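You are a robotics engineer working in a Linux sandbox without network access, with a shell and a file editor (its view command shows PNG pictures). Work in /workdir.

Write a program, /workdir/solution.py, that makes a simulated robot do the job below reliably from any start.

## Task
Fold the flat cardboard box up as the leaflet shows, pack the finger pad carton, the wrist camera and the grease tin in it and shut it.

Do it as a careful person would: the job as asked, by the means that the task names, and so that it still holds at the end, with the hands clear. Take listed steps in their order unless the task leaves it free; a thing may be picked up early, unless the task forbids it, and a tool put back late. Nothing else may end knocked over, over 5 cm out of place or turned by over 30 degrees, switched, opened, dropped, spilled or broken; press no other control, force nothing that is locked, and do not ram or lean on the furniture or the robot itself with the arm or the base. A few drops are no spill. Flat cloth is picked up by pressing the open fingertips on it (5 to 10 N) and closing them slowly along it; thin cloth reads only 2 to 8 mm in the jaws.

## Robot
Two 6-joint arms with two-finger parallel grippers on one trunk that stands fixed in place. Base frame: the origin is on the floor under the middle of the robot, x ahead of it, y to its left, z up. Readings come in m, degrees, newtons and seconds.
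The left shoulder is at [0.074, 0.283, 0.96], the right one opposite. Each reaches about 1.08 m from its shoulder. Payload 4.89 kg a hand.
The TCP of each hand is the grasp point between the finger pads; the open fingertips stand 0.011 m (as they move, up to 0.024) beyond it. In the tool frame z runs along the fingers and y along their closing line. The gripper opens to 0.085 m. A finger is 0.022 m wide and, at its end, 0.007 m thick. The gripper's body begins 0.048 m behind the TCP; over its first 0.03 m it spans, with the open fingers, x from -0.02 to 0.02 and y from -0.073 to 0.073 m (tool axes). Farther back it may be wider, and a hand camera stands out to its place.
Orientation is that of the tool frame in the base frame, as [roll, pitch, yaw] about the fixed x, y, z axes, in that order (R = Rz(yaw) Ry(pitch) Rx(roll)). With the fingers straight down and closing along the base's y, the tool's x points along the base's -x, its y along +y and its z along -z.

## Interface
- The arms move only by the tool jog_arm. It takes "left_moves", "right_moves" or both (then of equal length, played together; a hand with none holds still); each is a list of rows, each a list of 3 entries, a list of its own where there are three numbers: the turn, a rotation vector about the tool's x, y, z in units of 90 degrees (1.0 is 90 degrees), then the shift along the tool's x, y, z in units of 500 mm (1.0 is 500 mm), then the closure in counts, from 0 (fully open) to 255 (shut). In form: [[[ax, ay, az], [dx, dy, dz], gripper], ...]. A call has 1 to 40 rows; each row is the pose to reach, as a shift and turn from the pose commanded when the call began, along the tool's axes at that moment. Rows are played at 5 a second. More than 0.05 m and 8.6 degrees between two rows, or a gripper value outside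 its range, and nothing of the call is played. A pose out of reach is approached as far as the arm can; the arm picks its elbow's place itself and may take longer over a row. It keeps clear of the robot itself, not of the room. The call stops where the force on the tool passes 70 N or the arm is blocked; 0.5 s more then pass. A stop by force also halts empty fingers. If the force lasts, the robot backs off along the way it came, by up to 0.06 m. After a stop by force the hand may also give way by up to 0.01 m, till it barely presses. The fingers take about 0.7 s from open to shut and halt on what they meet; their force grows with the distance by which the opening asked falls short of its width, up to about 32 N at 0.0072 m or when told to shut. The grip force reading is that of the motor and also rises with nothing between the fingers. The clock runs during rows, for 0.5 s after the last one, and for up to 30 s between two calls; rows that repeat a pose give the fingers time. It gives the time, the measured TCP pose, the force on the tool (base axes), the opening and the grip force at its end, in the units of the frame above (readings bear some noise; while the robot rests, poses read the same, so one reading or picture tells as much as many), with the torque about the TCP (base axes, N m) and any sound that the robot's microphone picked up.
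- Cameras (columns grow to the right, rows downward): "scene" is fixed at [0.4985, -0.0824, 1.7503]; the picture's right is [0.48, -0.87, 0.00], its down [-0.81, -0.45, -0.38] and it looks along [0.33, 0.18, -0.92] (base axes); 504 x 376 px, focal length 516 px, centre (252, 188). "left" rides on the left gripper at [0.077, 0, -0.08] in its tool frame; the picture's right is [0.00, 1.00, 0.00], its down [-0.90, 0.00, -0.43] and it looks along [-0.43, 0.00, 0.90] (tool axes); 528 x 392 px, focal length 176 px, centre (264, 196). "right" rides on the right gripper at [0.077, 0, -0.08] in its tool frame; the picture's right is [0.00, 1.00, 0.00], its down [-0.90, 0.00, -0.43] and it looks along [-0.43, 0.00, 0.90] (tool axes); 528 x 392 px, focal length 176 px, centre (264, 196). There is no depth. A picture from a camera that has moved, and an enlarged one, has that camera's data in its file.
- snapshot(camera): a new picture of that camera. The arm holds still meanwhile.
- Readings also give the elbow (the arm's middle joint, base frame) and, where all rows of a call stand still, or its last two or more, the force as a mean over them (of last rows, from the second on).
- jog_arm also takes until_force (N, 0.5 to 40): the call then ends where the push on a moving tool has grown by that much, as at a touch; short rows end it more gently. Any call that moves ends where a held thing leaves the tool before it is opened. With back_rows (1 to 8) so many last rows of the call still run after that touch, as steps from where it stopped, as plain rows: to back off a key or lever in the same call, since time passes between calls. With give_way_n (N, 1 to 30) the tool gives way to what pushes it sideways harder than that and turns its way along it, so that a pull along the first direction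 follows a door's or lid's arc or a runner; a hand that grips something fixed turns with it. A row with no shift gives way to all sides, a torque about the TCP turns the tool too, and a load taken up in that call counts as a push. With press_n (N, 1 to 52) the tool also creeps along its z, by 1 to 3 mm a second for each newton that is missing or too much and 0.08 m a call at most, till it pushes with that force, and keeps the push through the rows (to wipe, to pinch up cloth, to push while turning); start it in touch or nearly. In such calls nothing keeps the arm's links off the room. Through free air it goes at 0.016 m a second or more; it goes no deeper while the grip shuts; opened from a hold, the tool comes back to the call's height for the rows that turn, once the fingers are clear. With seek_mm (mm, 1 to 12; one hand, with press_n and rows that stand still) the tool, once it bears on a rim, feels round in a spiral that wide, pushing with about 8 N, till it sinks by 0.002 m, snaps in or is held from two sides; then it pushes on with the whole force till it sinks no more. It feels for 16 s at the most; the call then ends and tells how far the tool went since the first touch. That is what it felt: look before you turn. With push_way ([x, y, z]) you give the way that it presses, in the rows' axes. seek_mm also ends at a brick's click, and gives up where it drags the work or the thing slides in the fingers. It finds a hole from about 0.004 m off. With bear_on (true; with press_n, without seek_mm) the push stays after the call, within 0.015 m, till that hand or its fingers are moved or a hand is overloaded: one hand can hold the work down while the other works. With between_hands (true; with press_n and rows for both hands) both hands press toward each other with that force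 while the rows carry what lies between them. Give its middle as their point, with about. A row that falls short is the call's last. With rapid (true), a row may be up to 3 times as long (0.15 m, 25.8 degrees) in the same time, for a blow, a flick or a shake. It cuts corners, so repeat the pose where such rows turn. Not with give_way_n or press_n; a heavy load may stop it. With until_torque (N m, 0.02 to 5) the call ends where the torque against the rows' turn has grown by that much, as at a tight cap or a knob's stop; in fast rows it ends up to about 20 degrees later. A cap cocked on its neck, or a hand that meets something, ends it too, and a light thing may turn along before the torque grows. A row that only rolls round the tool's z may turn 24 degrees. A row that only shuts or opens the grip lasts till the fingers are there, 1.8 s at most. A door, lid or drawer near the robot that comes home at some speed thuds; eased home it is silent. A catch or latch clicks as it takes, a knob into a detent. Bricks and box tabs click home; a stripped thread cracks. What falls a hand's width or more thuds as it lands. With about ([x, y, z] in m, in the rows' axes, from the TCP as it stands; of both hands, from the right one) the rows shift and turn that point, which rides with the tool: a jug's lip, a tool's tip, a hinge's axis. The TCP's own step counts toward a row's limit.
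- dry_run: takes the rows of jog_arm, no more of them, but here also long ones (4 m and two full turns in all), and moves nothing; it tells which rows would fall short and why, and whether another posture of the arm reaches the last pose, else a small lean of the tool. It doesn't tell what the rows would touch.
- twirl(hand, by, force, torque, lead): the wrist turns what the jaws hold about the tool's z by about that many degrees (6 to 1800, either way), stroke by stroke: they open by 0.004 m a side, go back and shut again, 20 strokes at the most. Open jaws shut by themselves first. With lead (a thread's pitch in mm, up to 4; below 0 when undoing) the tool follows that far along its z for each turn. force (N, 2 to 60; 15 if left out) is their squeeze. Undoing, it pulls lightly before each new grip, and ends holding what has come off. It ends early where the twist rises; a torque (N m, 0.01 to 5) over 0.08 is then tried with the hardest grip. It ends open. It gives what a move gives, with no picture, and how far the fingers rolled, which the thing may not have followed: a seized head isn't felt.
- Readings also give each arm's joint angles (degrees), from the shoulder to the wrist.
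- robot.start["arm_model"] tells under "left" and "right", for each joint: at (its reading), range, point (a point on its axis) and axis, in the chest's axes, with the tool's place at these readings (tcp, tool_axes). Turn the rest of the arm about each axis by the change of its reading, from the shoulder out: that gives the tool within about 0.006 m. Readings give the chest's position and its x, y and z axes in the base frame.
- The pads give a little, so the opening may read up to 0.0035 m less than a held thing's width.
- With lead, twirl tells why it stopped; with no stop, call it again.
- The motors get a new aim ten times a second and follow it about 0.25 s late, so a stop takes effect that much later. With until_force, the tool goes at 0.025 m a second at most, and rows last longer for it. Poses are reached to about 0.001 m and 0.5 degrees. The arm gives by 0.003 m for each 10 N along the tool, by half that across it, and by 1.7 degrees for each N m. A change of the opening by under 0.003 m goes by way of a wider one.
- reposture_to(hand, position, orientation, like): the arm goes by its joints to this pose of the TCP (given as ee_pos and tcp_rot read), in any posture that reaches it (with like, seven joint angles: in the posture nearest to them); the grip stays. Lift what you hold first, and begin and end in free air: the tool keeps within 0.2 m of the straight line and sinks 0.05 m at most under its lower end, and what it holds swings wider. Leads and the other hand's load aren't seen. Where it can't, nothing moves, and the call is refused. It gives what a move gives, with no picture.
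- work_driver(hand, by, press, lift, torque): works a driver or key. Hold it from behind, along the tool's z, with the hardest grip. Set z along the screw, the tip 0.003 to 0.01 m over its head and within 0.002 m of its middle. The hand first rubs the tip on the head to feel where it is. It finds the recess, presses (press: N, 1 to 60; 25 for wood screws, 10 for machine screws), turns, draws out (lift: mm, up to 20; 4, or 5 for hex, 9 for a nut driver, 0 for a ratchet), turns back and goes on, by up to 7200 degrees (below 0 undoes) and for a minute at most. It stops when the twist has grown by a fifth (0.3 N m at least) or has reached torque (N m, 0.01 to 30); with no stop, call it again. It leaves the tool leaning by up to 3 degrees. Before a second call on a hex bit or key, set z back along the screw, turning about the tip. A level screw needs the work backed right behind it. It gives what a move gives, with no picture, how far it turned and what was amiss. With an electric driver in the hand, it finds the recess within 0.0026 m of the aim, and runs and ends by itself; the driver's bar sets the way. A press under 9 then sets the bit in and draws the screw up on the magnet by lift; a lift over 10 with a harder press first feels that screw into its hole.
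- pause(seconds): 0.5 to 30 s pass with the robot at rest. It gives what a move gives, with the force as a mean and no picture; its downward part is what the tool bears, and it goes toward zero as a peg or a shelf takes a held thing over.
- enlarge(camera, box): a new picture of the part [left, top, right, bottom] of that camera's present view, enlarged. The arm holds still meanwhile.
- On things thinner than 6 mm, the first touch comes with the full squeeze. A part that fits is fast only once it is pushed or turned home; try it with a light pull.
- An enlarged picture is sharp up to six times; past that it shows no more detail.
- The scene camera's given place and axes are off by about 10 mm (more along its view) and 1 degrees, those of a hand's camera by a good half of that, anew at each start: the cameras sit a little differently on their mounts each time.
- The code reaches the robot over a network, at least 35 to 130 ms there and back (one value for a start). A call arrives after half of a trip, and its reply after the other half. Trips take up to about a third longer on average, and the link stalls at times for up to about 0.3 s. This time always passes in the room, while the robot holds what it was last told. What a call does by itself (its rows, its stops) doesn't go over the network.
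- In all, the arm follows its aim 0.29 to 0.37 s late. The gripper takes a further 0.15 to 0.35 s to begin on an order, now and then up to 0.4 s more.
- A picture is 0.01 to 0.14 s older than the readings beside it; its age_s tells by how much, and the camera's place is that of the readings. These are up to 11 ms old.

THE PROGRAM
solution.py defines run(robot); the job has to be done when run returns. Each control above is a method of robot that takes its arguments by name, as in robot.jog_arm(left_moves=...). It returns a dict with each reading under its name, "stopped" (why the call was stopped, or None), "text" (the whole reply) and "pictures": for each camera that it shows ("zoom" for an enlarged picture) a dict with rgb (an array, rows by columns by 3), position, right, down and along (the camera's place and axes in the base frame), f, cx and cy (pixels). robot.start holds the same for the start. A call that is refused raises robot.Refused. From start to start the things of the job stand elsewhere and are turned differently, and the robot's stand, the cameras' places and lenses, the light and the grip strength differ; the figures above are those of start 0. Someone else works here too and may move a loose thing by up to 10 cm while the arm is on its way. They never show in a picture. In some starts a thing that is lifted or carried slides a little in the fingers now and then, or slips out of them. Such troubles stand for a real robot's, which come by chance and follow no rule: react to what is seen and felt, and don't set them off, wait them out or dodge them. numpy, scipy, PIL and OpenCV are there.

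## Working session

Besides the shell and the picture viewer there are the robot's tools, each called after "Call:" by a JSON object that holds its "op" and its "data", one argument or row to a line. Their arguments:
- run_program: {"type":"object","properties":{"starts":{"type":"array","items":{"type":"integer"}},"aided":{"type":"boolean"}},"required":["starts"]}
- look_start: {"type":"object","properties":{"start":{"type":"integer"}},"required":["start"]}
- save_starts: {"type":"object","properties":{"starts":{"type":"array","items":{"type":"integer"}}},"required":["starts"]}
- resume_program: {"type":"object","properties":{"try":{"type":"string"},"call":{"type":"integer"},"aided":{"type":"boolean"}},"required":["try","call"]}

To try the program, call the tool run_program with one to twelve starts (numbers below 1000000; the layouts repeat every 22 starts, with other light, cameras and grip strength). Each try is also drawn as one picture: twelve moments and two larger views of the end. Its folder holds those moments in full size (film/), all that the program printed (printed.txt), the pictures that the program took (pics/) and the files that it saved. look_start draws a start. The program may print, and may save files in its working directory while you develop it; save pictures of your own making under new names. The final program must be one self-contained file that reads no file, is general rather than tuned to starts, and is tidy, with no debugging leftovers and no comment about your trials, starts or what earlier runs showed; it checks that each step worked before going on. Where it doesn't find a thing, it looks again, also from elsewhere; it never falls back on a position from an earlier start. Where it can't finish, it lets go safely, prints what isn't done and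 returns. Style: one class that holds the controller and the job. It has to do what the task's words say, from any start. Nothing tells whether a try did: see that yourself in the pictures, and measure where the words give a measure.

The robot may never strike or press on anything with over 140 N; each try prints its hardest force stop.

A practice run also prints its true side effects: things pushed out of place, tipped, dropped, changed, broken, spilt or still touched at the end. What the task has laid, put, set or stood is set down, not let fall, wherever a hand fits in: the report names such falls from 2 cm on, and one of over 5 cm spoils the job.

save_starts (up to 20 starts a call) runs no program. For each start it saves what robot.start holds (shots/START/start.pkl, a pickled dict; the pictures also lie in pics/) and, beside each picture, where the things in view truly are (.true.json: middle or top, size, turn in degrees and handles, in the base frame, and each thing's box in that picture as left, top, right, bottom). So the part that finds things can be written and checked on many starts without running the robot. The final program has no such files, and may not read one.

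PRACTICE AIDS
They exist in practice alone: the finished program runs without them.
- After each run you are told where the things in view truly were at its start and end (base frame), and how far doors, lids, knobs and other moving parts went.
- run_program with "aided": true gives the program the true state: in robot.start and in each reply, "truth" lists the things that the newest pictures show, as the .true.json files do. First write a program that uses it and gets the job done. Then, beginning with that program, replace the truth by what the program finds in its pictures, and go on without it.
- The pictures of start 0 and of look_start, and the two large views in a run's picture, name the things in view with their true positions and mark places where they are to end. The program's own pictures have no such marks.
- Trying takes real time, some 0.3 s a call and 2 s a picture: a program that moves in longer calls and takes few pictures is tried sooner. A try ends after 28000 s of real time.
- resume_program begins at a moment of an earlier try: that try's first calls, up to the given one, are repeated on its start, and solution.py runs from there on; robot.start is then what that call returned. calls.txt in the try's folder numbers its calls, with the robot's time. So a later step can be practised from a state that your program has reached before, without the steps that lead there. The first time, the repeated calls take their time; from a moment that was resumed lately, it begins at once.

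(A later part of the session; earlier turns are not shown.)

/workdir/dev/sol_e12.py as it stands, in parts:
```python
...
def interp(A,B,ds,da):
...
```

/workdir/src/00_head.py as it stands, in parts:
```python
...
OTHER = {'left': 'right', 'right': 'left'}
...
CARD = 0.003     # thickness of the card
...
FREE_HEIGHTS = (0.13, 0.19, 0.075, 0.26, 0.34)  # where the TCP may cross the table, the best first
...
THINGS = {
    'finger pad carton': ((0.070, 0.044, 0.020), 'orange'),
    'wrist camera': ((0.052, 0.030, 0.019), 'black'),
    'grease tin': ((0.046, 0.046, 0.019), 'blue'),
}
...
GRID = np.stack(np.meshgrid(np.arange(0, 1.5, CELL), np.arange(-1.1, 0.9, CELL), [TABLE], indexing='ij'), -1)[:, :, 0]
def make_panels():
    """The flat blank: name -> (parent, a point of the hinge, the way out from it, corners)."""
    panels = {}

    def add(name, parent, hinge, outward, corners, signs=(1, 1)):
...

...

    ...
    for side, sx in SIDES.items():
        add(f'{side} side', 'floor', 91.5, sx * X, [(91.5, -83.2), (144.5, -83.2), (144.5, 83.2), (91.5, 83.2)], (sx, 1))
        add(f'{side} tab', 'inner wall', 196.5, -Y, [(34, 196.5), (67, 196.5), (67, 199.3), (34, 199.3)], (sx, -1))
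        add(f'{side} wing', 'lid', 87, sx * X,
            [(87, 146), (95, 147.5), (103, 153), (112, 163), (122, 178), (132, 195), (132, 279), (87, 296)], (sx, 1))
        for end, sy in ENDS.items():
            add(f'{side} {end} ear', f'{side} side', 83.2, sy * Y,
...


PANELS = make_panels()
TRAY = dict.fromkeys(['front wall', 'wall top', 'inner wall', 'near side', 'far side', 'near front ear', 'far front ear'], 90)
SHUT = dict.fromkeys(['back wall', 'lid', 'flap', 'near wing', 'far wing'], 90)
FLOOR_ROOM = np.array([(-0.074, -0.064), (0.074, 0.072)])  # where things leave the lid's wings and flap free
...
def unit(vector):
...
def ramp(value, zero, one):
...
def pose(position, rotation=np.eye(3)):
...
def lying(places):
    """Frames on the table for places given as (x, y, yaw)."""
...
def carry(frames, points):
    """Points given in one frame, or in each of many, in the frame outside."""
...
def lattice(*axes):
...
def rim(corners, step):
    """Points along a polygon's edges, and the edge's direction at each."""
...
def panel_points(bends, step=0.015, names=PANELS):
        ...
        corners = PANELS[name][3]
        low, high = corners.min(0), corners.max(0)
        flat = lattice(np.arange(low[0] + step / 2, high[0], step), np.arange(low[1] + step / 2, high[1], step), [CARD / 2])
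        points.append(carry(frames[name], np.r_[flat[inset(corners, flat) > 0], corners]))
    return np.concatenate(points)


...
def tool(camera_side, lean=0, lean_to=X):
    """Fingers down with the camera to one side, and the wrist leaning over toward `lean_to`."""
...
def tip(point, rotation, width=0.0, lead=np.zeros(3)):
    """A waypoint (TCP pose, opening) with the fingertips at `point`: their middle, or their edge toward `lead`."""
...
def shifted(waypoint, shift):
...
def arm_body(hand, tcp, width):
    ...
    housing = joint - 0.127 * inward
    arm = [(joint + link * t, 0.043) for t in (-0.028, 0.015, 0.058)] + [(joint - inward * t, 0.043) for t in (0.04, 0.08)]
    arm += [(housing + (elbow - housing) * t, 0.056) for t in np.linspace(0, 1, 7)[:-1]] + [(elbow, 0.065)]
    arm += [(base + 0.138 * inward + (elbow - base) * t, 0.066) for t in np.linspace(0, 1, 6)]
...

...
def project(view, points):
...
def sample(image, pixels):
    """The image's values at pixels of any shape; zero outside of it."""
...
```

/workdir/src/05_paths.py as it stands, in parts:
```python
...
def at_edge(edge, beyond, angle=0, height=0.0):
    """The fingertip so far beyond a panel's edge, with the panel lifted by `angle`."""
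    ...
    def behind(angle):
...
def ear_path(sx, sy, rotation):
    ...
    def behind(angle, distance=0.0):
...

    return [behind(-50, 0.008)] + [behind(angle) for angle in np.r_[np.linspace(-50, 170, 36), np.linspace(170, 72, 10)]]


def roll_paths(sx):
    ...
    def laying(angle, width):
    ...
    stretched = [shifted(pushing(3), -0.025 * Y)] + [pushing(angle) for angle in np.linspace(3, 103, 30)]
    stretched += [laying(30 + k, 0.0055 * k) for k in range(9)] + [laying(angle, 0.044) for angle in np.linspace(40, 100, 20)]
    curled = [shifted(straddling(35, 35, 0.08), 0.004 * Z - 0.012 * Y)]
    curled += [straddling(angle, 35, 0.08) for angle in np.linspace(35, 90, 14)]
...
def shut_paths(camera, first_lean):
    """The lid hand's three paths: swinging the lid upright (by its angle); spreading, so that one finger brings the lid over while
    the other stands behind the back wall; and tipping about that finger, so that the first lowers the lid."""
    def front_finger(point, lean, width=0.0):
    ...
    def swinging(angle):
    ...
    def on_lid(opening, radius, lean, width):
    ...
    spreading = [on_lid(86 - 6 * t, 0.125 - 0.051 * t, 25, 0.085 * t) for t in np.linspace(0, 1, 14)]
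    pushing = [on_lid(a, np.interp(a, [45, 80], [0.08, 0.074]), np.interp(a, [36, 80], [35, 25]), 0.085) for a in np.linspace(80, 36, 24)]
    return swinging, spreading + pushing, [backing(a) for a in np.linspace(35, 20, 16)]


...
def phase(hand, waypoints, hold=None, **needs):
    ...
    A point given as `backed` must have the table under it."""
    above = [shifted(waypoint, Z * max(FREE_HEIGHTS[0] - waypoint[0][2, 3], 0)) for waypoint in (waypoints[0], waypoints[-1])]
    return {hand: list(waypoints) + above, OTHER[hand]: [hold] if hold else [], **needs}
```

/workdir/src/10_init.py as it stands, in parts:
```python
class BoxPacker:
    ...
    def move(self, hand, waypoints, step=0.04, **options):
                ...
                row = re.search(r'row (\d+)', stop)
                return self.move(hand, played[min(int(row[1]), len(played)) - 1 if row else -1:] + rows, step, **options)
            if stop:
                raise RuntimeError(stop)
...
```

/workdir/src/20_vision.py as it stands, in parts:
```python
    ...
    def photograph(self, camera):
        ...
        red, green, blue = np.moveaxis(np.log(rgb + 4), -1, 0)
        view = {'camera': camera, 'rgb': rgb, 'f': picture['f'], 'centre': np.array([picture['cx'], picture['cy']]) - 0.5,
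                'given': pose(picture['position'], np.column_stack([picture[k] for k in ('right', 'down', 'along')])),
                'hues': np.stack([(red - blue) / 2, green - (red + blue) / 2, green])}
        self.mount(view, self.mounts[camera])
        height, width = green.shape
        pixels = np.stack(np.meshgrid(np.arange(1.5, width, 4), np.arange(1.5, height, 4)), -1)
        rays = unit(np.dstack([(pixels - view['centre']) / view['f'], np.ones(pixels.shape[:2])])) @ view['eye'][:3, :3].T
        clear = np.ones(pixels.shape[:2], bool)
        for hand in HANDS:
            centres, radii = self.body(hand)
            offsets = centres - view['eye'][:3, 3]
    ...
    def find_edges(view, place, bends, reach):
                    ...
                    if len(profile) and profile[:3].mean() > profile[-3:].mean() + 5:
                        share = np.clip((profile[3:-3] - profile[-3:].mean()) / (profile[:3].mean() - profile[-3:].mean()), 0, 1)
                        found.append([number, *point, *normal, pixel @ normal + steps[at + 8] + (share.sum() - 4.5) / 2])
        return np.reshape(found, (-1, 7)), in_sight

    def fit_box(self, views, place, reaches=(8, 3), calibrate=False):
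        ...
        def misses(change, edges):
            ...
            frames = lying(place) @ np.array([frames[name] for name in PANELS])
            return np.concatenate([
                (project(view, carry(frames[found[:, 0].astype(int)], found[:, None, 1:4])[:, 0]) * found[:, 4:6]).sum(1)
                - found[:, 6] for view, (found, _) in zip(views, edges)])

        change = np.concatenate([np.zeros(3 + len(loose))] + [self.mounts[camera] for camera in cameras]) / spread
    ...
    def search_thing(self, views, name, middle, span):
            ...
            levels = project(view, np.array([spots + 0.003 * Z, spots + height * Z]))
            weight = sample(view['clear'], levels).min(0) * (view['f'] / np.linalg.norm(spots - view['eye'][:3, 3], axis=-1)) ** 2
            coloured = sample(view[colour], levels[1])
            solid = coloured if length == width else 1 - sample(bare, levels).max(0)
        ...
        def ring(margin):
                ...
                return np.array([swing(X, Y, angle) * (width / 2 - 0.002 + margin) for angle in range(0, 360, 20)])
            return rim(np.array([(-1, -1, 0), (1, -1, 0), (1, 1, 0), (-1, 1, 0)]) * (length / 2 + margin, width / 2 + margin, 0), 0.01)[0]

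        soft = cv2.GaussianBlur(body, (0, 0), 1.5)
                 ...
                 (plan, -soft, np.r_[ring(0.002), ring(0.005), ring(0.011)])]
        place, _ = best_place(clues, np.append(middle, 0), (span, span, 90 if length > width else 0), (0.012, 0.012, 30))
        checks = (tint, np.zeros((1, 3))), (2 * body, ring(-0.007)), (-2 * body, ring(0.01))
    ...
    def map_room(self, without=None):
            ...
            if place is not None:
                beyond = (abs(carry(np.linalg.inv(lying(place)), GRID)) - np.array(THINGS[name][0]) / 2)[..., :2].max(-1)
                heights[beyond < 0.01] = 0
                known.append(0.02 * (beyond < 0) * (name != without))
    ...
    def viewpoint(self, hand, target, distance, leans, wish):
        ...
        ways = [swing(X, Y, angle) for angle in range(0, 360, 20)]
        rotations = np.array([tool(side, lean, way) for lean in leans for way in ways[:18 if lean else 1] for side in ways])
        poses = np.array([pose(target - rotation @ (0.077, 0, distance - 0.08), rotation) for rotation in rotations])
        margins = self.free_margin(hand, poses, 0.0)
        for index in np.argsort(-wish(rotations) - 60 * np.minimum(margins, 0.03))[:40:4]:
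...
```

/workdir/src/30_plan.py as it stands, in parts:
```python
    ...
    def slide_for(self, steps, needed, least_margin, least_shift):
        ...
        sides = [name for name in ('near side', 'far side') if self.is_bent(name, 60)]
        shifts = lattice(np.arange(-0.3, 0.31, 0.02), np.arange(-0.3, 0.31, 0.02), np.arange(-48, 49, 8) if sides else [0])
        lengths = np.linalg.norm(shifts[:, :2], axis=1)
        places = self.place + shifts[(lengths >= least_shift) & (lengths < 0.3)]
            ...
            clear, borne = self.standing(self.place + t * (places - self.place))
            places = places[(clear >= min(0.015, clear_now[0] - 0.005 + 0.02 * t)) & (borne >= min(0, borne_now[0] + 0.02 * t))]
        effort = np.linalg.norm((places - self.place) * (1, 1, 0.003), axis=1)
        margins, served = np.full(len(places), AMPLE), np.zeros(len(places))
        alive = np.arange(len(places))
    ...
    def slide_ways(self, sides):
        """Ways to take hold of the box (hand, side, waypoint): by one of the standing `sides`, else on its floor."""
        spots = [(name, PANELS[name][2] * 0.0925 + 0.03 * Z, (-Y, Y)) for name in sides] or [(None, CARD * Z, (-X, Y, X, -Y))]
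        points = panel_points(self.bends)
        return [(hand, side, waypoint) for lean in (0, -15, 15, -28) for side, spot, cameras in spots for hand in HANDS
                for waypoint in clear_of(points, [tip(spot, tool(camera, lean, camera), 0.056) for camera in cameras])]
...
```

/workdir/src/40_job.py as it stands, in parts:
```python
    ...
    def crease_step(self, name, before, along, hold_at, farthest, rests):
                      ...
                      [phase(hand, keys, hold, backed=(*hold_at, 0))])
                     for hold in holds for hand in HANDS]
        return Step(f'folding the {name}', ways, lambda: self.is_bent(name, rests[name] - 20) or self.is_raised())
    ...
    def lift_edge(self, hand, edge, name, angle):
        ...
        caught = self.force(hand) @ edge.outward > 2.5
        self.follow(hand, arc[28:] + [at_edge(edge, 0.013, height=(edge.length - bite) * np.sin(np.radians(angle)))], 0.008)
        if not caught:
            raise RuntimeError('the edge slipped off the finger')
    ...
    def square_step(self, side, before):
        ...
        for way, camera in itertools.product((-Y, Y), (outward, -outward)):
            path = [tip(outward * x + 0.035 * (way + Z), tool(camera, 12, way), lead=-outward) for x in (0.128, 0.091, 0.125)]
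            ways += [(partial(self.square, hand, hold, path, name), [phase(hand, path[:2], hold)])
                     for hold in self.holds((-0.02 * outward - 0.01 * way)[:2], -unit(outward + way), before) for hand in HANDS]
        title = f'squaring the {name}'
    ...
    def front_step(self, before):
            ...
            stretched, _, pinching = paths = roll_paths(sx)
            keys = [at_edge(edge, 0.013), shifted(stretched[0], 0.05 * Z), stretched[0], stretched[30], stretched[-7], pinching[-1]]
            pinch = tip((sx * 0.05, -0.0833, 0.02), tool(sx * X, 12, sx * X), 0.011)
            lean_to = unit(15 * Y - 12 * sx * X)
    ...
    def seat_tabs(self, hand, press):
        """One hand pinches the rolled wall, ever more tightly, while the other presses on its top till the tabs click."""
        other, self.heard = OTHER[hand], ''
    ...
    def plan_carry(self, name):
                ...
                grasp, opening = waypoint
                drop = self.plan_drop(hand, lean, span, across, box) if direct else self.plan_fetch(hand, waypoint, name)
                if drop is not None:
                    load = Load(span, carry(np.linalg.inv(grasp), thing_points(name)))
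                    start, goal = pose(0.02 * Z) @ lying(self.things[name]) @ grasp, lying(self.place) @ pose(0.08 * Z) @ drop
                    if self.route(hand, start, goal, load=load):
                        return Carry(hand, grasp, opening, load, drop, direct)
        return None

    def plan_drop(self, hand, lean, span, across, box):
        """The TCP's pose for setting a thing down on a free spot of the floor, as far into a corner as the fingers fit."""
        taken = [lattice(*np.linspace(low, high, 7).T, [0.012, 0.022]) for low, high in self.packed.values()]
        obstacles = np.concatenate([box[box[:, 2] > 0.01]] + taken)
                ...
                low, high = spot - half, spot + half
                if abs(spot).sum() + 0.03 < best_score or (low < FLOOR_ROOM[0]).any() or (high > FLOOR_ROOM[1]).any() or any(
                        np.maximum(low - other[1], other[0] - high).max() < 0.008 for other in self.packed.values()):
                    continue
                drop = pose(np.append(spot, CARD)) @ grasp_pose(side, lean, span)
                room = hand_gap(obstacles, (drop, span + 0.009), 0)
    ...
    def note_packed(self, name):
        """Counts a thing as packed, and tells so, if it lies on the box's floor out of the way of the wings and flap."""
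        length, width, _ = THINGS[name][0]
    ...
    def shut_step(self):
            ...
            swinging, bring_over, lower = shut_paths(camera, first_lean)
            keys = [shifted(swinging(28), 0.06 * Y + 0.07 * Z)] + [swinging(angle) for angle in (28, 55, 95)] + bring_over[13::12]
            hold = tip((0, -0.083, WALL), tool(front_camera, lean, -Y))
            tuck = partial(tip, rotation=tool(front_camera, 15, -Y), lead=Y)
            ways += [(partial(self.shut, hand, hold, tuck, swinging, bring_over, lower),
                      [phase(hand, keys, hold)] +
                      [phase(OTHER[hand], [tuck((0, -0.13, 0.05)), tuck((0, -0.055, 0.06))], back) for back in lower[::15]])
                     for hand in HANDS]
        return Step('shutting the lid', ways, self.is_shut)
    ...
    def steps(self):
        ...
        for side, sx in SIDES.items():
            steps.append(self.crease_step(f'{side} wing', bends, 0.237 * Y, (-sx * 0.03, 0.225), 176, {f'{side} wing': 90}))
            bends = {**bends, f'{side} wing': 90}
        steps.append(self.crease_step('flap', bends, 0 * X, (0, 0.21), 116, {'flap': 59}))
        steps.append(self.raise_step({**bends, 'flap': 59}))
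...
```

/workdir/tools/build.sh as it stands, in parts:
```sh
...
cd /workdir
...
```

```bash
cd /workdir && cp -r src /tmp/src_040 && python - <<'E'
import sys;sys.path.insert(0,'tools')
from ed import edit
edit('src/00_head.py',
("""        add(f'{side} side', 'floor', 91.5, sx * X, [(91.5, -83.2), (144.5, -83.2), (144.5, 83.2), (91.5, 83.2)], (sx, 1))
        add(f'{side} tab', 'inner wall', 196.5, -Y, [(34, 196.5), (67, 196.5), (67, 199.3), (34, 199.3)], (sx, -1))
""","""        add(f'{side} side', 'floor', 91.5, sx * X,
            [(91.5, -83.2), (144.5, -83.2), (144.5, 83.2), (91.5, 83.2)], (sx, 1))
        add(f'{side} tab', 'inner wall', 196.5, -Y,
            [(34, 196.5), (67, 196.5), (67, 199.3), (34, 199.3)], (sx, -1))
"""),
("""'near side', 'far side', 'near front ear', 'far front ear'], 90)""","""'near side', 'far side',
                      'near front ear', 'far front ear'], 90)"""),
("""        low, high = corners.min(0), corners.max(0)
        flat = lattice(np.arange(low[0] + step / 2, high[0], step), np.arange(low[1] + step / 2, high[1], step), [CARD / 2])
""","""        low, high = corners.min(0) + step / 2, corners.max(0)
        flat = lattice(np.arange(low[0], high[0], step), np.arange(low[1], high[1], step), [CARD / 2])
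"""),
("""(-0.028, 0.015, 0.058)] + [(joint""","""(-0.028, 0.015, 0.058)]
    arm += [(joint"""),
('''    """The flat blank: name -> (parent, a point of the hinge, the way out from it, corners)."""''',
 '''    """The flat blank, written in mm: name -> (parent, a point of the hinge, the way out from it, corners)."""'''),
)
edit('src/05_paths.py',
("""    return [behind(-50, 0.008)] + [behind(angle) for angle in np.r_[np.linspace(-50, 170, 36), np.linspace(170, 72, 10)]]
""","""    angles = np.r_[np.linspace(-50, 170, 36), np.linspace(170, 72, 10)]
    return [behind(-50, 0.008)] + [behind(angle) for angle in angles]
"""),
("""for k in range(9)] + [laying(angle, 0.044) for""","""for k in range(9)]
    stretched += [laying(angle, 0.044) for"""),
('''    """The lid hand's three paths: swinging the lid upright (by its angle); spreading, so that one finger brings the lid over while
    the other stands behind the back wall; and tipping about that finger, so that the first lowers the lid."""''',
'''    """The three paths of the hand that moves the lid.

    It swings the lid upright (a waypoint for any angle); it spreads, so that one finger brings the lid over while
    the other stands behind the back wall; and it tips about that finger, so that the first lowers the lid."""'''),
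("""    pushing = [on_lid(a, np.interp(a, [45, 80], [0.08, 0.074]), np.interp(a, [36, 80], [35, 25]), 0.085) for a in np.linspace(80, 36, 24)]
    return swinging, spreading + pushing, [backing(a) for a in np.linspace(35, 20, 16)]
""","""    pushing = [on_lid(angle, np.interp(angle, [45, 80], [0.08, 0.074]), np.interp(angle, [36, 80], [35, 25]), 0.085)
               for angle in np.linspace(80, 36, 24)]
    return swinging, spreading + pushing, [backing(lean) for lean in np.linspace(35, 20, 16)]
"""),
("""    above = [shifted(waypoint, Z * max(FREE_HEIGHTS[0] - waypoint[0][2, 3], 0)) for waypoint in (waypoints[0], waypoints[-1])]
""","""    above = [shifted(end, Z * max(FREE_HEIGHTS[0] - end[0][2, 3], 0)) for end in (waypoints[0], waypoints[-1])]
"""))
edit('src/10_init.py',
("""                return self.move(hand, played[min(int(row[1]), len(played)) - 1 if row else -1:] + rows, step, **options)
""","""                unplayed = played[min(int(row[1]), len(played)) - 1 if row else -1:]
                return self.move(hand, unplayed + rows, step, **options)
"""))
edit('src/20_vision.py',
("""        view = {'camera': camera, 'rgb': rgb, 'f': picture['f'], 'centre': np.array([picture['cx'], picture['cy']]) - 0.5,
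                'given': pose(picture['position'], np.column_stack([picture[k] for k in ('right', 'down', 'along')])),
                'hues': np.stack([(red - blue) / 2, green - (red + blue) / 2, green])}
""","""        axes = np.column_stack([picture[axis] for axis in ('right', 'down', 'along')])
        view = {'camera': camera, 'rgb': rgb, 'hues': np.stack([(red - blue) / 2, green - (red + blue) / 2, green]),
                'given': pose(picture['position'], axes), 'f': picture['f'],
                'centre': np.array([picture['cx'], picture['cy']]) - 0.5}
"""),
("""        rays = unit(np.dstack([(pixels - view['centre']) / view['f'], np.ones(pixels.shape[:2])])) @ view['eye'][:3, :3].T
        clear = np.ones(pixels.shape[:2], bool)
""","""        clear = np.ones(pixels.shape[:2], bool)
        rays = unit(np.dstack([(pixels - view['centre']) / view['f'], clear])) @ view['eye'][:3, :3].T
"""),
("""                        share = np.clip((profile[3:-3] - profile[-3:].mean()) / (profile[:3].mean() - profile[-3:].mean()), 0, 1)
                        found.append([number, *point, *normal, pixel @ normal + steps[at + 8] + (share.sum() - 4.5) / 2])
""","""                        card = ramp(profile[3:-3], profile[-3:].mean(), profile[:3].mean()).sum()
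                        found.append([number, *point, *normal, pixel @ normal + steps[at + 8] + (card - 4.5) / 2])
"""),
("""            return np.concatenate([
                (project(view, carry(frames[found[:, 0].astype(int)], found[:, None, 1:4])[:, 0]) * found[:, 4:6]).sum(1)
                - found[:, 6] for view, (found, _) in zip(views, edges)])
""","""            offsets = []
            for view, (found, _) in zip(views, edges):
                pixels = project(view, carry(frames[found[:, 0].astype(int)], found[:, None, 1:4])[:, 0])
                offsets.append((pixels * found[:, 4:6]).sum(1) - found[:, 6])
            return np.concatenate(offsets)
"""),
("""            weight = sample(view['clear'], levels).min(0) * (view['f'] / np.linalg.norm(spots - view['eye'][:3, 3], axis=-1)) ** 2
""","""            scale = view['f'] / np.linalg.norm(spots - view['eye'][:3, 3], axis=-1)
            weight = sample(view['clear'], levels).min(0) * scale ** 2
"""),
("""            return rim(np.array([(-1, -1, 0), (1, -1, 0), (1, 1, 0), (-1, 1, 0)]) * (length / 2 + margin, width / 2 + margin, 0), 0.01)[0]
""","""            signs = np.array([(-1, -1, 0), (1, -1, 0), (1, 1, 0), (-1, 1, 0)])
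            return rim(signs * (length / 2 + margin, width / 2 + margin, 0), 0.01)[0]
"""),
("""(span, span, 90 if length > width else 0), (0.012""","""(span, span, 90 * (length > width)), (0.012"""),
("""                beyond = (abs(carry(np.linalg.inv(lying(place)), GRID)) - np.array(THINGS[name][0]) / 2)[..., :2].max(-1)
""","""                local = carry(np.linalg.inv(lying(place)), GRID)
                beyond = (abs(local) - np.array(THINGS[name][0]) / 2)[..., :2].max(-1)
"""),
("""        rotations = np.array([tool(side, lean, way) for lean in leans for way in ways[:18 if lean else 1] for side in ways])
""","""        rotations = np.array([tool(side, lean, way)
                              for lean in leans for way in (ways if lean else [X]) for side in ways])
"""))
edit('src/30_plan.py',
("""        shifts = lattice(np.arange(-0.3, 0.31, 0.02), np.arange(-0.3, 0.31, 0.02), np.arange(-48, 49, 8) if sides else [0])
""","""        offsets = np.arange(-0.3, 0.31, 0.02)
        shifts = lattice(offsets, offsets, np.arange(-48, 49, 8) if sides else [0])
"""),
("""            places = places[(clear >= min(0.015, clear_now[0] - 0.005 + 0.02 * t)) & (borne >= min(0, borne_now[0] + 0.02 * t))]
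""","""            places = places[(clear >= min(0.015, clear_now[0] - 0.005 + 0.02 * t))
                            & (borne >= min(0, borne_now[0] + 0.02 * t))]
"""),
("""for name in sides] or [(None, CARD * Z, (-X, Y, X, -Y))]
""","""for name in sides]
        spots = spots or [(None, CARD * Z, (-X, Y, X, -Y))]
"""))
edit('src/40_job.py',
("""        self.follow(hand, arc[28:] + [at_edge(edge, 0.013, height=(edge.length - bite) * np.sin(np.radians(angle)))], 0.008)
""","""        away = at_edge(edge, 0.013, height=(edge.length - bite) * np.sin(np.radians(angle)))
        self.follow(hand, arc[28:] + [away], 0.008)
"""),
("""            path = [tip(outward * x + 0.035 * (way + Z), tool(camera, 12, way), lead=-outward) for x in (0.128, 0.091, 0.125)]
""","""            rotation = tool(camera, 12, way)
            path = [tip(outward * x + 0.035 * (way + Z), rotation, lead=-outward) for x in (0.128, 0.091, 0.125)]
            holds = self.holds((-0.02 * outward - 0.01 * way)[:2], -unit(outward + way), before)
"""),
("""for hold in self.holds((-0.02 * outward - 0.01 * way)[:2], -unit(outward + way), before) for hand""","""for hold in holds for hand"""),
("""            keys = [at_edge(edge, 0.013), shifted(stretched[0], 0.05 * Z), stretched[0], stretched[30], stretched[-7], pinching[-1]]
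""","""            keys = [at_edge(edge, 0.013), shifted(stretched[0], 0.05 * Z)]
            keys += [stretched[k] for k in (0, 30, -7)] + pinching[-1:]
"""),
('''"""One hand pinches the rolled wall, ever more tightly, while the other presses on its top till the tabs click."""''',
 '''"""One hand pinches the rolled wall ever more tightly, and the other presses on it till the tabs click."""'''),
("""                drop = self.plan_drop(hand, lean, span, across, box) if direct else self.plan_fetch(hand, waypoint, name)
                if drop is not None:
                    load = Load(span, carry(np.linalg.inv(grasp), thing_points(name)))
                    start, goal = pose(0.02 * Z) @ lying(self.things[name]) @ grasp, lying(self.place) @ pose(0.08 * Z) @ drop
                    if self.route(hand, start, goal, load=load):
                        return Carry(hand, grasp, opening, load, drop, direct)
""","""                load = Load(span, carry(np.linalg.inv(grasp), thing_points(name)))
                if direct:
                    drop = self.plan_drop(hand, lean, span, across, box)
                else:
                    drop = self.plan_fetch(hand, waypoint, name)
                if drop is not None and self.route(hand, pose(0.02 * Z) @ lying(self.things[name]) @ grasp,
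                                                   pose(0.08 * Z) @ lying(self.place) @ drop, load=load):
                    return Carry(hand, grasp, opening, load, drop, direct)
"""),
('''"""The TCP's pose for setting a thing down on a free spot of the floor, as far into a corner as the fingers fit."""''',
 '''"""The TCP's pose for setting a thing down on the box's floor, as far into a corner as the fingers fit."""'''),
("""                if abs(spot).sum() + 0.03 < best_score or (low < FLOOR_ROOM[0]).any() or (high > FLOOR_ROOM[1]).any() or any(
                        np.maximum(low - other[1], other[0] - high).max() < 0.008 for other in self.packed.values()):
                    continue
""","""                if abs(spot).sum() + 0.03 < best_score or (low < FLOOR_ROOM[0]).any() or (high > FLOOR_ROOM[1]).any():
                    continue
                if any(np.maximum(low - other[1], other[0] - high).max() < 0.008 for other in self.packed.values()):
                    continue
"""),
('''"""Counts a thing as packed, and tells so, if it lies on the box's floor out of the way of the wings and flap."""''',
 '''"""Counts a thing as packed, and tells so, if it lies on the box's floor clear of the wings and flap."""'''),
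("""            keys = [shifted(swinging(28), 0.06 * Y + 0.07 * Z)] + [swinging(angle) for angle in (28, 55, 95)] + bring_over[13::12]
""","""            keys = [shifted(swinging(28), 0.06 * Y + 0.07 * Z)]
            keys += [swinging(angle) for angle in (28, 55, 95)] + bring_over[13::12]
"""),
("""            ways += [(partial(self.shut, hand, hold, tuck, swinging, bring_over, lower),
                      [phase(hand, keys, hold)] +
                      [phase(OTHER[hand], [tuck((0, -0.13, 0.05)), tuck((0, -0.055, 0.06))], back) for back in lower[::15]])
""","""            tucking = [tuck((0, -0.13, 0.05)), tuck((0, -0.055, 0.06))]
            ways += [(partial(self.shut, hand, hold, tuck, swinging, bring_over, lower),
                      [phase(hand, keys, hold)] + [phase(OTHER[hand], tucking, back) for back in lower[::15]])
"""),
("""            steps.append(self.crease_step(f'{side} wing', bends, 0.237 * Y, (-sx * 0.03, 0.225), 176, {f'{side} wing': 90}))
            bends = {**bends, f'{side} wing': 90}
""","""            rests = {f'{side} wing': 90}
            steps.append(self.crease_step(f'{side} wing', bends, 0.237 * Y, (-sx * 0.03, 0.225), 176, rests))
            bends = {**bends, **rests}
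"""))
E
awk 'length>120{print FILENAME":"FNR": "$0}' src/*.py; cp /tmp/o1 /tmp/o1a; (python tools/fake.py 0 2 5 > /tmp/o1 2>&1 &) ; rm /tmp/sv13.pkl /tmp/sv18.pkl; timeout 570 python tools/fake.py 13 18 20 > /tmp/o2 2>&1; sleep 10; sh tools/fs.sh; cat tools/vt.py | head -30
```

```text
0 fns [slide ln [-8 0 0]] .. .. pfpc (l 23 44 [-40 43]) pwc DRAG (r 29 [-140. 0. 0.]) pwc (r 0 30 [48 44]) pgt (r 0 46 [48 -28]) sl 350 46s
2 fns [slide rn [-14 -6 -8]] .. .. pfpc (r 0 44 [-40 36]) pwc DRAG (r 42 [-232. 62. 0.]) pwc (r 0 30 [48 44]) pgt (r 0 46 [48 -28]) sl 351 43s
5 fns [slide ln [-6 -2 8]] .. rfw fnw ffw [slide ln [2 0 -16]] ff rl pfpc (r 0 44 [-40 36]) pwc (l 0 30 [48 44]) pgt (r 8 46 [-40 -38]) sl 349 54s
13 [slide lNone [-2 14 0]] fns .. .. pfpc (r 0 44 [-40 36]) pwc (r 0 30 [48 44]) pgt (r 0 46 [48 -28]) sl 340 49s
18 fns [slide rn [-8 -6 -16]] .. .. pfpc (l 0 44 [-40 36]) pwc (r 0 30 [-48 -36]) pgt (l 39 46 [177 -156]) pgt (l 0 46 [48 36]) sl 359 59s
20 fns ffs [slide ln [-12 0 -32]] fnfe fffe fnbe ffbe sns sfs .. pfpc (r 0 44 [-40 36]) pwc (r 0 30 [48 44]) pgt (l 23 46 [55 -28]) sl 338 46s
"thing search on dumped views: vt.py run vfile"
import sys;sys.path.insert(0,'tools')
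from off import *
import base64,zlib
S=load();np.set_printoptions(precision=2,suppress=True,linewidth=200)
def views(f):
    d=pickle.load(open(f,'rb'));b=S.BoxPacker(Still(0));b.place=d['place'];b.bends=d['bends'];b.mounts=d['mounts'];b.table=d['table'];vs=[]
    for v in d['views']:
        v=dict(v);rgb=v['rgb']=np.float32(v['raw']);v['clear']=np.float32(v['clear'])
        red,green,blue=np.moveaxis(np.log(rgb+4),-1,0);v['hues']=np.stack([(red-blue)/2,green-(red+blue)/2,green])
        b.mount(v,b.mounts[v['camera']]);b.sort_colours(v);vs.append(v)
    return b,vs,d
if __name__=='__main__':
  for f in sys.argv[1:]:
    b,vs,d=views(f);n0=int(f.split('start')[1].split('/')[0].split('_')[0]);T=truth(n0%22)
    for n in S.THINGS:
        p,q=b.search_thing(vs,n,S.carry(S.lying(b.place),[(0,-.35,0)])[0,:2],.4);t=T[n]
        print(f[-25:],n,(p[:2]-t['centre'][:2])*1e3,'%.2f'%q)
```

```bash
cd /workdir && VERB=1 KEEP=2 sh tools/build.sh; df -h /workdir | tail -1
```

```text
/dev/vda        252G  4.6G   77G   6% /
```

Call:
{"op": "run_program", "data": {
  "starts": [117,118,119,120,121,122,123,124,125,126,127,129],
  "aided": true
}}

```text
start 117: the program ran to its end; ended at 1156 s after 524 calls; force stops 0; side effects: none; picture: runs/040_start117/film.png
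truly, at the start (base frame, m): flat cardboard box middle [0.655, 0.152, 0.741], turned 78.0 degrees; finger pad carton middle [0.821, -0.099, 0.75], turned 156.0 degrees; flat cardboard box inside top [0.654, 0.153, 0.743], turned 78.0 degrees; wrist camera middle [0.73, -0.073, 0.749], turned -110.0 degrees; grease tin middle [0.928, 0.052, 0.749], turned 151.0 degrees; flat cardboard box left front ear middle [0.74, 0.013, 0.741], turned to -0.0 degrees (shut 90.0, open 0.0); flat cardboard box right back ear middle [0.571, 0.292, 0.741], turned to 0.0 degrees (shut 90.0, open 0.0); flat cardboard box left side middle [0.63, 0.037, 0.741], turned to 0.0 degrees (shut 90.0, open 0.0); flat cardboard box right lid wing middle [0.459, 0.306, 0.741], turned to 0.0 degrees (shut 90.0, open 0.0); tennis ball middle [0.957, -0.135, 0.777], turned -42.0 degrees; flat cardboard box back wall middle [0.545, 0.177, 0.741], turned to -0.0 degrees (shut 90.0, open 0.0); flat cardboard box right side middle [0.681, 0.268, 0.741], turned to -0.0 degrees (shut 90.0, open 0.0); flat cardboard box lid middle [0.439, 0.2, 0.741], turned to -0.0 degrees (shut 90.0, open 0.0); odds dish middle [0.957, -0.135, 0.753], turned -42.0 degrees; flat cardboard box left back ear middle [0.52, 0.061, 0.741], turned to 0.0 degrees (shut 90.0, open 0.0); flat cardboard box lid flap middle [0.338, 0.222, 0.741], turned to 0.0 degrees (shut 90.0, open 0.0)
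truly, at the end (base frame, m): flat cardboard box left lid wing middle [0.604, 0.043, 0.773], turned to 89.2 degrees (shut 90.0, open 0.0); flat cardboard box left side middle [0.604, 0.037, 0.768], turned to 89.4 degrees (shut 90.0, open 0.0); flat cardboard box back wall middle [0.585, 0.163, 0.768], turned to 87.7 degrees (shut 90.0, open 0.0); flat cardboard box lid middle [0.651, 0.117, 0.794], turned to 93.0 degrees (shut 90.0, open 0.0); flat cardboard box wall top middle [0.725, 0.065, 0.795], turned to 78.3 degrees (shut 90.0, open 0.0); flat cardboard box right lid wing middle [0.704, 0.186, 0.773], turned to 89.8 degrees (shut 90.0, open 0.0); flat cardboard box right side middle [0.71, 0.188, 0.768], turned to 89.4 degrees (shut 90.0, open 0.0); flat cardboard box lid flap middle [0.719, 0.069, 0.771], turned to 86.8 degrees (shut 90.0, open 0.0); flat cardboard box inner wall middle [0.722, 0.067, 0.77], turned to 100.7 degrees (shut 90.0, open 0.0); flat cardboard box front wall middle [0.728, 0.063, 0.768], turned to 89.6 degrees (shut 90.0, open 0.0)
truly, parts that move: flat cardboard box left front ear turns from 90 (shut) to 0 (open) degrees: -0 at the start, -46.9 to 131.3 on the way, 89.6 at the end; flat cardboard box right back ear turns from 90 (shut) to 0 (open) degrees: 0 at the start, -48.7 to 136 on the way, 89.8 at the end; flat cardboard box left side turns from 90 (shut) to 0 (open) degrees: 0 at the start, 0 to 152.8 on the way, 89.4 at the end; flat cardboard box right lid wing turns from 90 (shut) to 0 (open) degrees: 0 at the start, 0 to 171 on the way, 89.8 at the end; flat cardboard box back wall turns from 90 (shut) to 0 (open) degrees: -0 at the start, -1.6 to 90.5 on the way, 87.7 at the end; flat cardboard box right side turns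 from 90 (shut) to 0 (open) degrees: -0 at the start, -0 to 153.4 on the way, 89.4 at the end; flat cardboard box lid turns from 90 (shut) to 0 (open) degrees: -0 at the start, -0.6 to 93 on the way, 93 at the end; flat cardboard box left back ear turns from 90 (shut) to 0 (open) degrees: 0 at the start, -46.9 to 132 on the way, 89.8 at the end
The box is folded, packed and shut.

start 118: the program ran to its end; ended at 1155 s after 531 calls; force stops 1, the hardest at 70 N; side effects: none; picture: runs/040_start118/film.png
truly, at the start (base frame, m): flat cardboard box middle [0.647, 0.025, 0.741], turned 54.0 degrees; finger pad carton middle [0.86, -0.116, 0.75], turned 45.0 degrees; flat cardboard box inside top [0.646, 0.026, 0.743], turned 54.0 degrees; wrist camera middle [0.802, -0.284, 0.749], turned -52.0 degrees; grease tin middle [1.026, -0.143, 0.749], turned 88.0 degrees; flat cardboard box back wall middle [0.555, 0.09, 0.741], turned to -0.0 degrees (shut 90.0, open 0.0); flat cardboard box lid middle [0.467, 0.153, 0.741], turned to 0.0 degrees (shut 90.0, open 0.0); flat cardboard box right back ear middle [0.624, 0.186, 0.741], turned to 0.0 degrees (shut 90.0, open 0.0); flat cardboard box right lid wing middle [0.527, 0.243, 0.741], turned to 0.0 degrees (shut 90.0, open 0.0); flat cardboard box left back ear middle [0.487, -0.006, 0.741], turned to 0.0 degrees (shut 90.0, open 0.0); flat cardboard box left lid wing middle [0.402, 0.068, 0.741], turned to 0.0 degrees (shut 90.0, open 0.0); flat cardboard box right side middle [0.716, 0.121, 0.741], turned to 0.0 degrees (shut 90.0, open 0.0); flat cardboard box lid flap middle [0.383, 0.213, 0.741], turned to 0.0 degrees (shut 90.0, open 0.0); flat cardboard box left side middle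 [0.578, -0.072, 0.741], turned to 0.0 degrees (shut 90.0, open 0.0); box leaflet middle [0.808, 0.312, 0.873], turned -36.0 degrees; flat cardboard box front wall middle [0.739, -0.041, 0.741], turned to -0.0 degrees (shut 90.0, open 0.0)
truly, at the end (base frame, m): flat cardboard box left lid wing middle [0.553, -0.087, 0.774], turned to 88.6 degrees (shut 90.0, open 0.0); flat cardboard box left side middle [0.553, -0.092, 0.768], turned to 89.3 degrees (shut 90.0, open 0.0); flat cardboard box back wall middle [0.537, 0.034, 0.768], turned to 87.6 degrees (shut 90.0, open 0.0); flat cardboard box lid middle [0.602, -0.014, 0.794], turned to 92.4 degrees (shut 90.0, open 0.0); flat cardboard box wall top middle [0.675, -0.068, 0.795], turned to 78.1 degrees (shut 90.0, open 0.0); flat cardboard box right lid wing middle [0.657, 0.054, 0.774], turned to 89.0 degrees (shut 90.0, open 0.0); flat cardboard box lid flap middle [0.668, -0.063, 0.772], turned to 87.3 degrees (shut 90.0, open 0.0); flat cardboard box inner wall middle [0.672, -0.066, 0.77], turned to 101.0 degrees (shut 90.0, open 0.0); flat cardboard box right side middle [0.662, 0.056, 0.768], turned to 89.3 degrees (shut 90.0, open 0.0); flat cardboard box front wall middle [0.678, -0.07, 0.768], turned to 89.6 degrees (shut 90.0, open 0.0)
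truly, parts that move: flat cardboard box back wall turns from 90 (shut) to 0 (open) degrees: -0 at the start, -1.9 to 90.5 on the way, 87.6 at the end; flat cardboard box lid turns from 90 (shut) to 0 (open) degrees: 0 at the start, -0.9 to 92.4 on the way, 92.4 at the end; flat cardboard box right back ear turns from 90 (shut) to 0 (open) degrees: 0 at the start, -37.9 to 132.8 on the way, 89.8 at the end; flat cardboard box right lid wing turns from 90 (shut) to 0 (open) degrees: 0 at the start, 0 to 171.9 on the way, 89 at the end; flat cardboard box left back ear turns from 90 (shut) to 0 (open) degrees: 0 at the start, -61.1 to 132.1 on the way, 89.8 at the end; flat cardboard box left lid wing turns from 90 (shut) to 0 (open) degrees: 0 at the start, -2.4 to 170.8 on the way, 88.6 at the end; flat cardboard box right side turns from 90 (shut) to 0 (open) degrees: 0 at the start, 0 to 150.4 on the way, 89.3 at the end; flat cardboard box lid flap turns from 90 (shut) to 0 (open) degrees: 0 at the start, 0 to 113.3 on the way, 87.3 at the end
folding the flap: stopped in row 4 (left hand): the force on the tool passed its limit at 70 N (the readings are from after the stop); the commanded pose is now the measured one
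The box is folded, packed and shut.

start 119: the program ran to its end; ended at 1206 s after 544 calls; force stops 0; side effects: none; picture: runs/040_start119/film.png
truly, at the start (base frame, m): flat cardboard box middle [0.7, 0.063, 0.741], turned 39.0 degrees; finger pad carton middle [0.887, -0.147, 0.75], turned 82.0 degrees; flat cardboard box inside top [0.699, 0.064, 0.743], turned 39.0 degrees; wrist camera middle [0.826, -0.286, 0.749], turned -62.0 degrees; grease tin middle [0.739, -0.181, 0.749], turned -148.0 degrees; flat cardboard box right back ear middle [0.72, 0.225, 0.741], turned to 0.0 degrees (shut 90.0, open 0.0); flat cardboard box right lid wing middle [0.641, 0.305, 0.741], turned to 0.0 degrees (shut 90.0, open 0.0); flat cardboard box back wall middle [0.629, 0.15, 0.741], turned to -0.0 degrees (shut 90.0, open 0.0); flat cardboard box lid middle [0.56, 0.234, 0.741], turned to 0.0 degrees (shut 90.0, open 0.0); flat cardboard box right side middle [0.792, 0.138, 0.741], turned to 0.0 degrees (shut 90.0, open 0.0); box leaflet middle [0.954, 0.23, 0.873], turned -47.0 degrees; flat cardboard box lid flap middle [0.495, 0.314, 0.741], turned to 0.0 degrees (shut 90.0, open 0.0); flat cardboard box left back ear middle [0.538, 0.075, 0.741], turned to 0.0 degrees (shut 90.0, open 0.0); flat cardboard box left lid wing middle [0.475, 0.169, 0.741], turned to 0.0 degrees (shut 90.0, open 0.0); flat cardboard box right front ear middle [0.863, 0.05, 0.741], turned to -0.0 degrees (shut 90.0, open 0.0); flat cardboard box left side middle [0.609, -0.012, 0.741], turned to 0.0 degrees (shut 90.0, open 0.0)
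truly, at the end (base frame, m): flat cardboard box left lid wing middle [0.582, -0.05, 0.773], turned to 89.4 degrees (shut 90.0, open 0.0); flat cardboard box left side middle [0.583, -0.056, 0.768], turned to 89.4 degrees (shut 90.0, open 0.0); flat cardboard box back wall middle [0.55, 0.067, 0.768], turned to 87.6 degrees (shut 90.0, open 0.0); flat cardboard box lid middle [0.621, 0.028, 0.793], turned to 93.2 degrees (shut 90.0, open 0.0); flat cardboard box right lid wing middle [0.665, 0.104, 0.773], turned to 89.5 degrees (shut 90.0, open 0.0); flat cardboard box wall top middle [0.7, -0.015, 0.795], turned to 78.6 degrees (shut 90.0, open 0.0); flat cardboard box right side middle [0.671, 0.106, 0.768], turned to 89.4 degrees (shut 90.0, open 0.0); flat cardboard box lid flap middle [0.693, -0.011, 0.77], turned to 86.6 degrees (shut 90.0, open 0.0); flat cardboard box inner wall middle [0.697, -0.013, 0.77], turned to 100.5 degrees (shut 90.0, open 0.0); flat cardboard box front wall middle [0.703, -0.016, 0.768], turned to 89.6 degrees (shut 90.0, open 0.0)
truly, parts that move: flat cardboard box right back ear turns from 90 (shut) to 0 (open) degrees: 0 at the start, -46.2 to 132.1 on the way, 89.8 at the end; flat cardboard box right lid wing turns from 90 (shut) to 0 (open) degrees: 0 at the start, 0 to 172 on the way, 89.5 at the end; flat cardboard box back wall turns from 90 (shut) to 0 (open) degrees: -0 at the start, -1.7 to 90.5 on the way, 87.6 at the end; flat cardboard box lid turns from 90 (shut) to 0 (open) degrees: 0 at the start, -0.4 to 93.3 on the way, 93.2 at the end; flat cardboard box right side turns from 90 (shut) to 0 (open) degrees: 0 at the start, 0 to 152.7 on the way, 89.4 at the end; flat cardboard box lid flap turns from 90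 (shut) to 0 (open) degrees: 0 at the start, 0 to 112.2 on the way, 86.6 at the end; flat cardboard box left back ear turns from 90 (shut) to 0 (open) degrees: 0 at the start, -46.4 to 131.6 on the way, 89.8 at the end; flat cardboard box left lid wing turns from 90 (shut) to 0 (open) degrees: 0 at the start, -0.3 to 170.4 on the way, 89.4 at the end
The box is folded, packed and shut.

start 120: the program ran to its end; ended at 1134 s after 524 calls; force stops 0; side effects: none; picture: runs/040_start120/film.png
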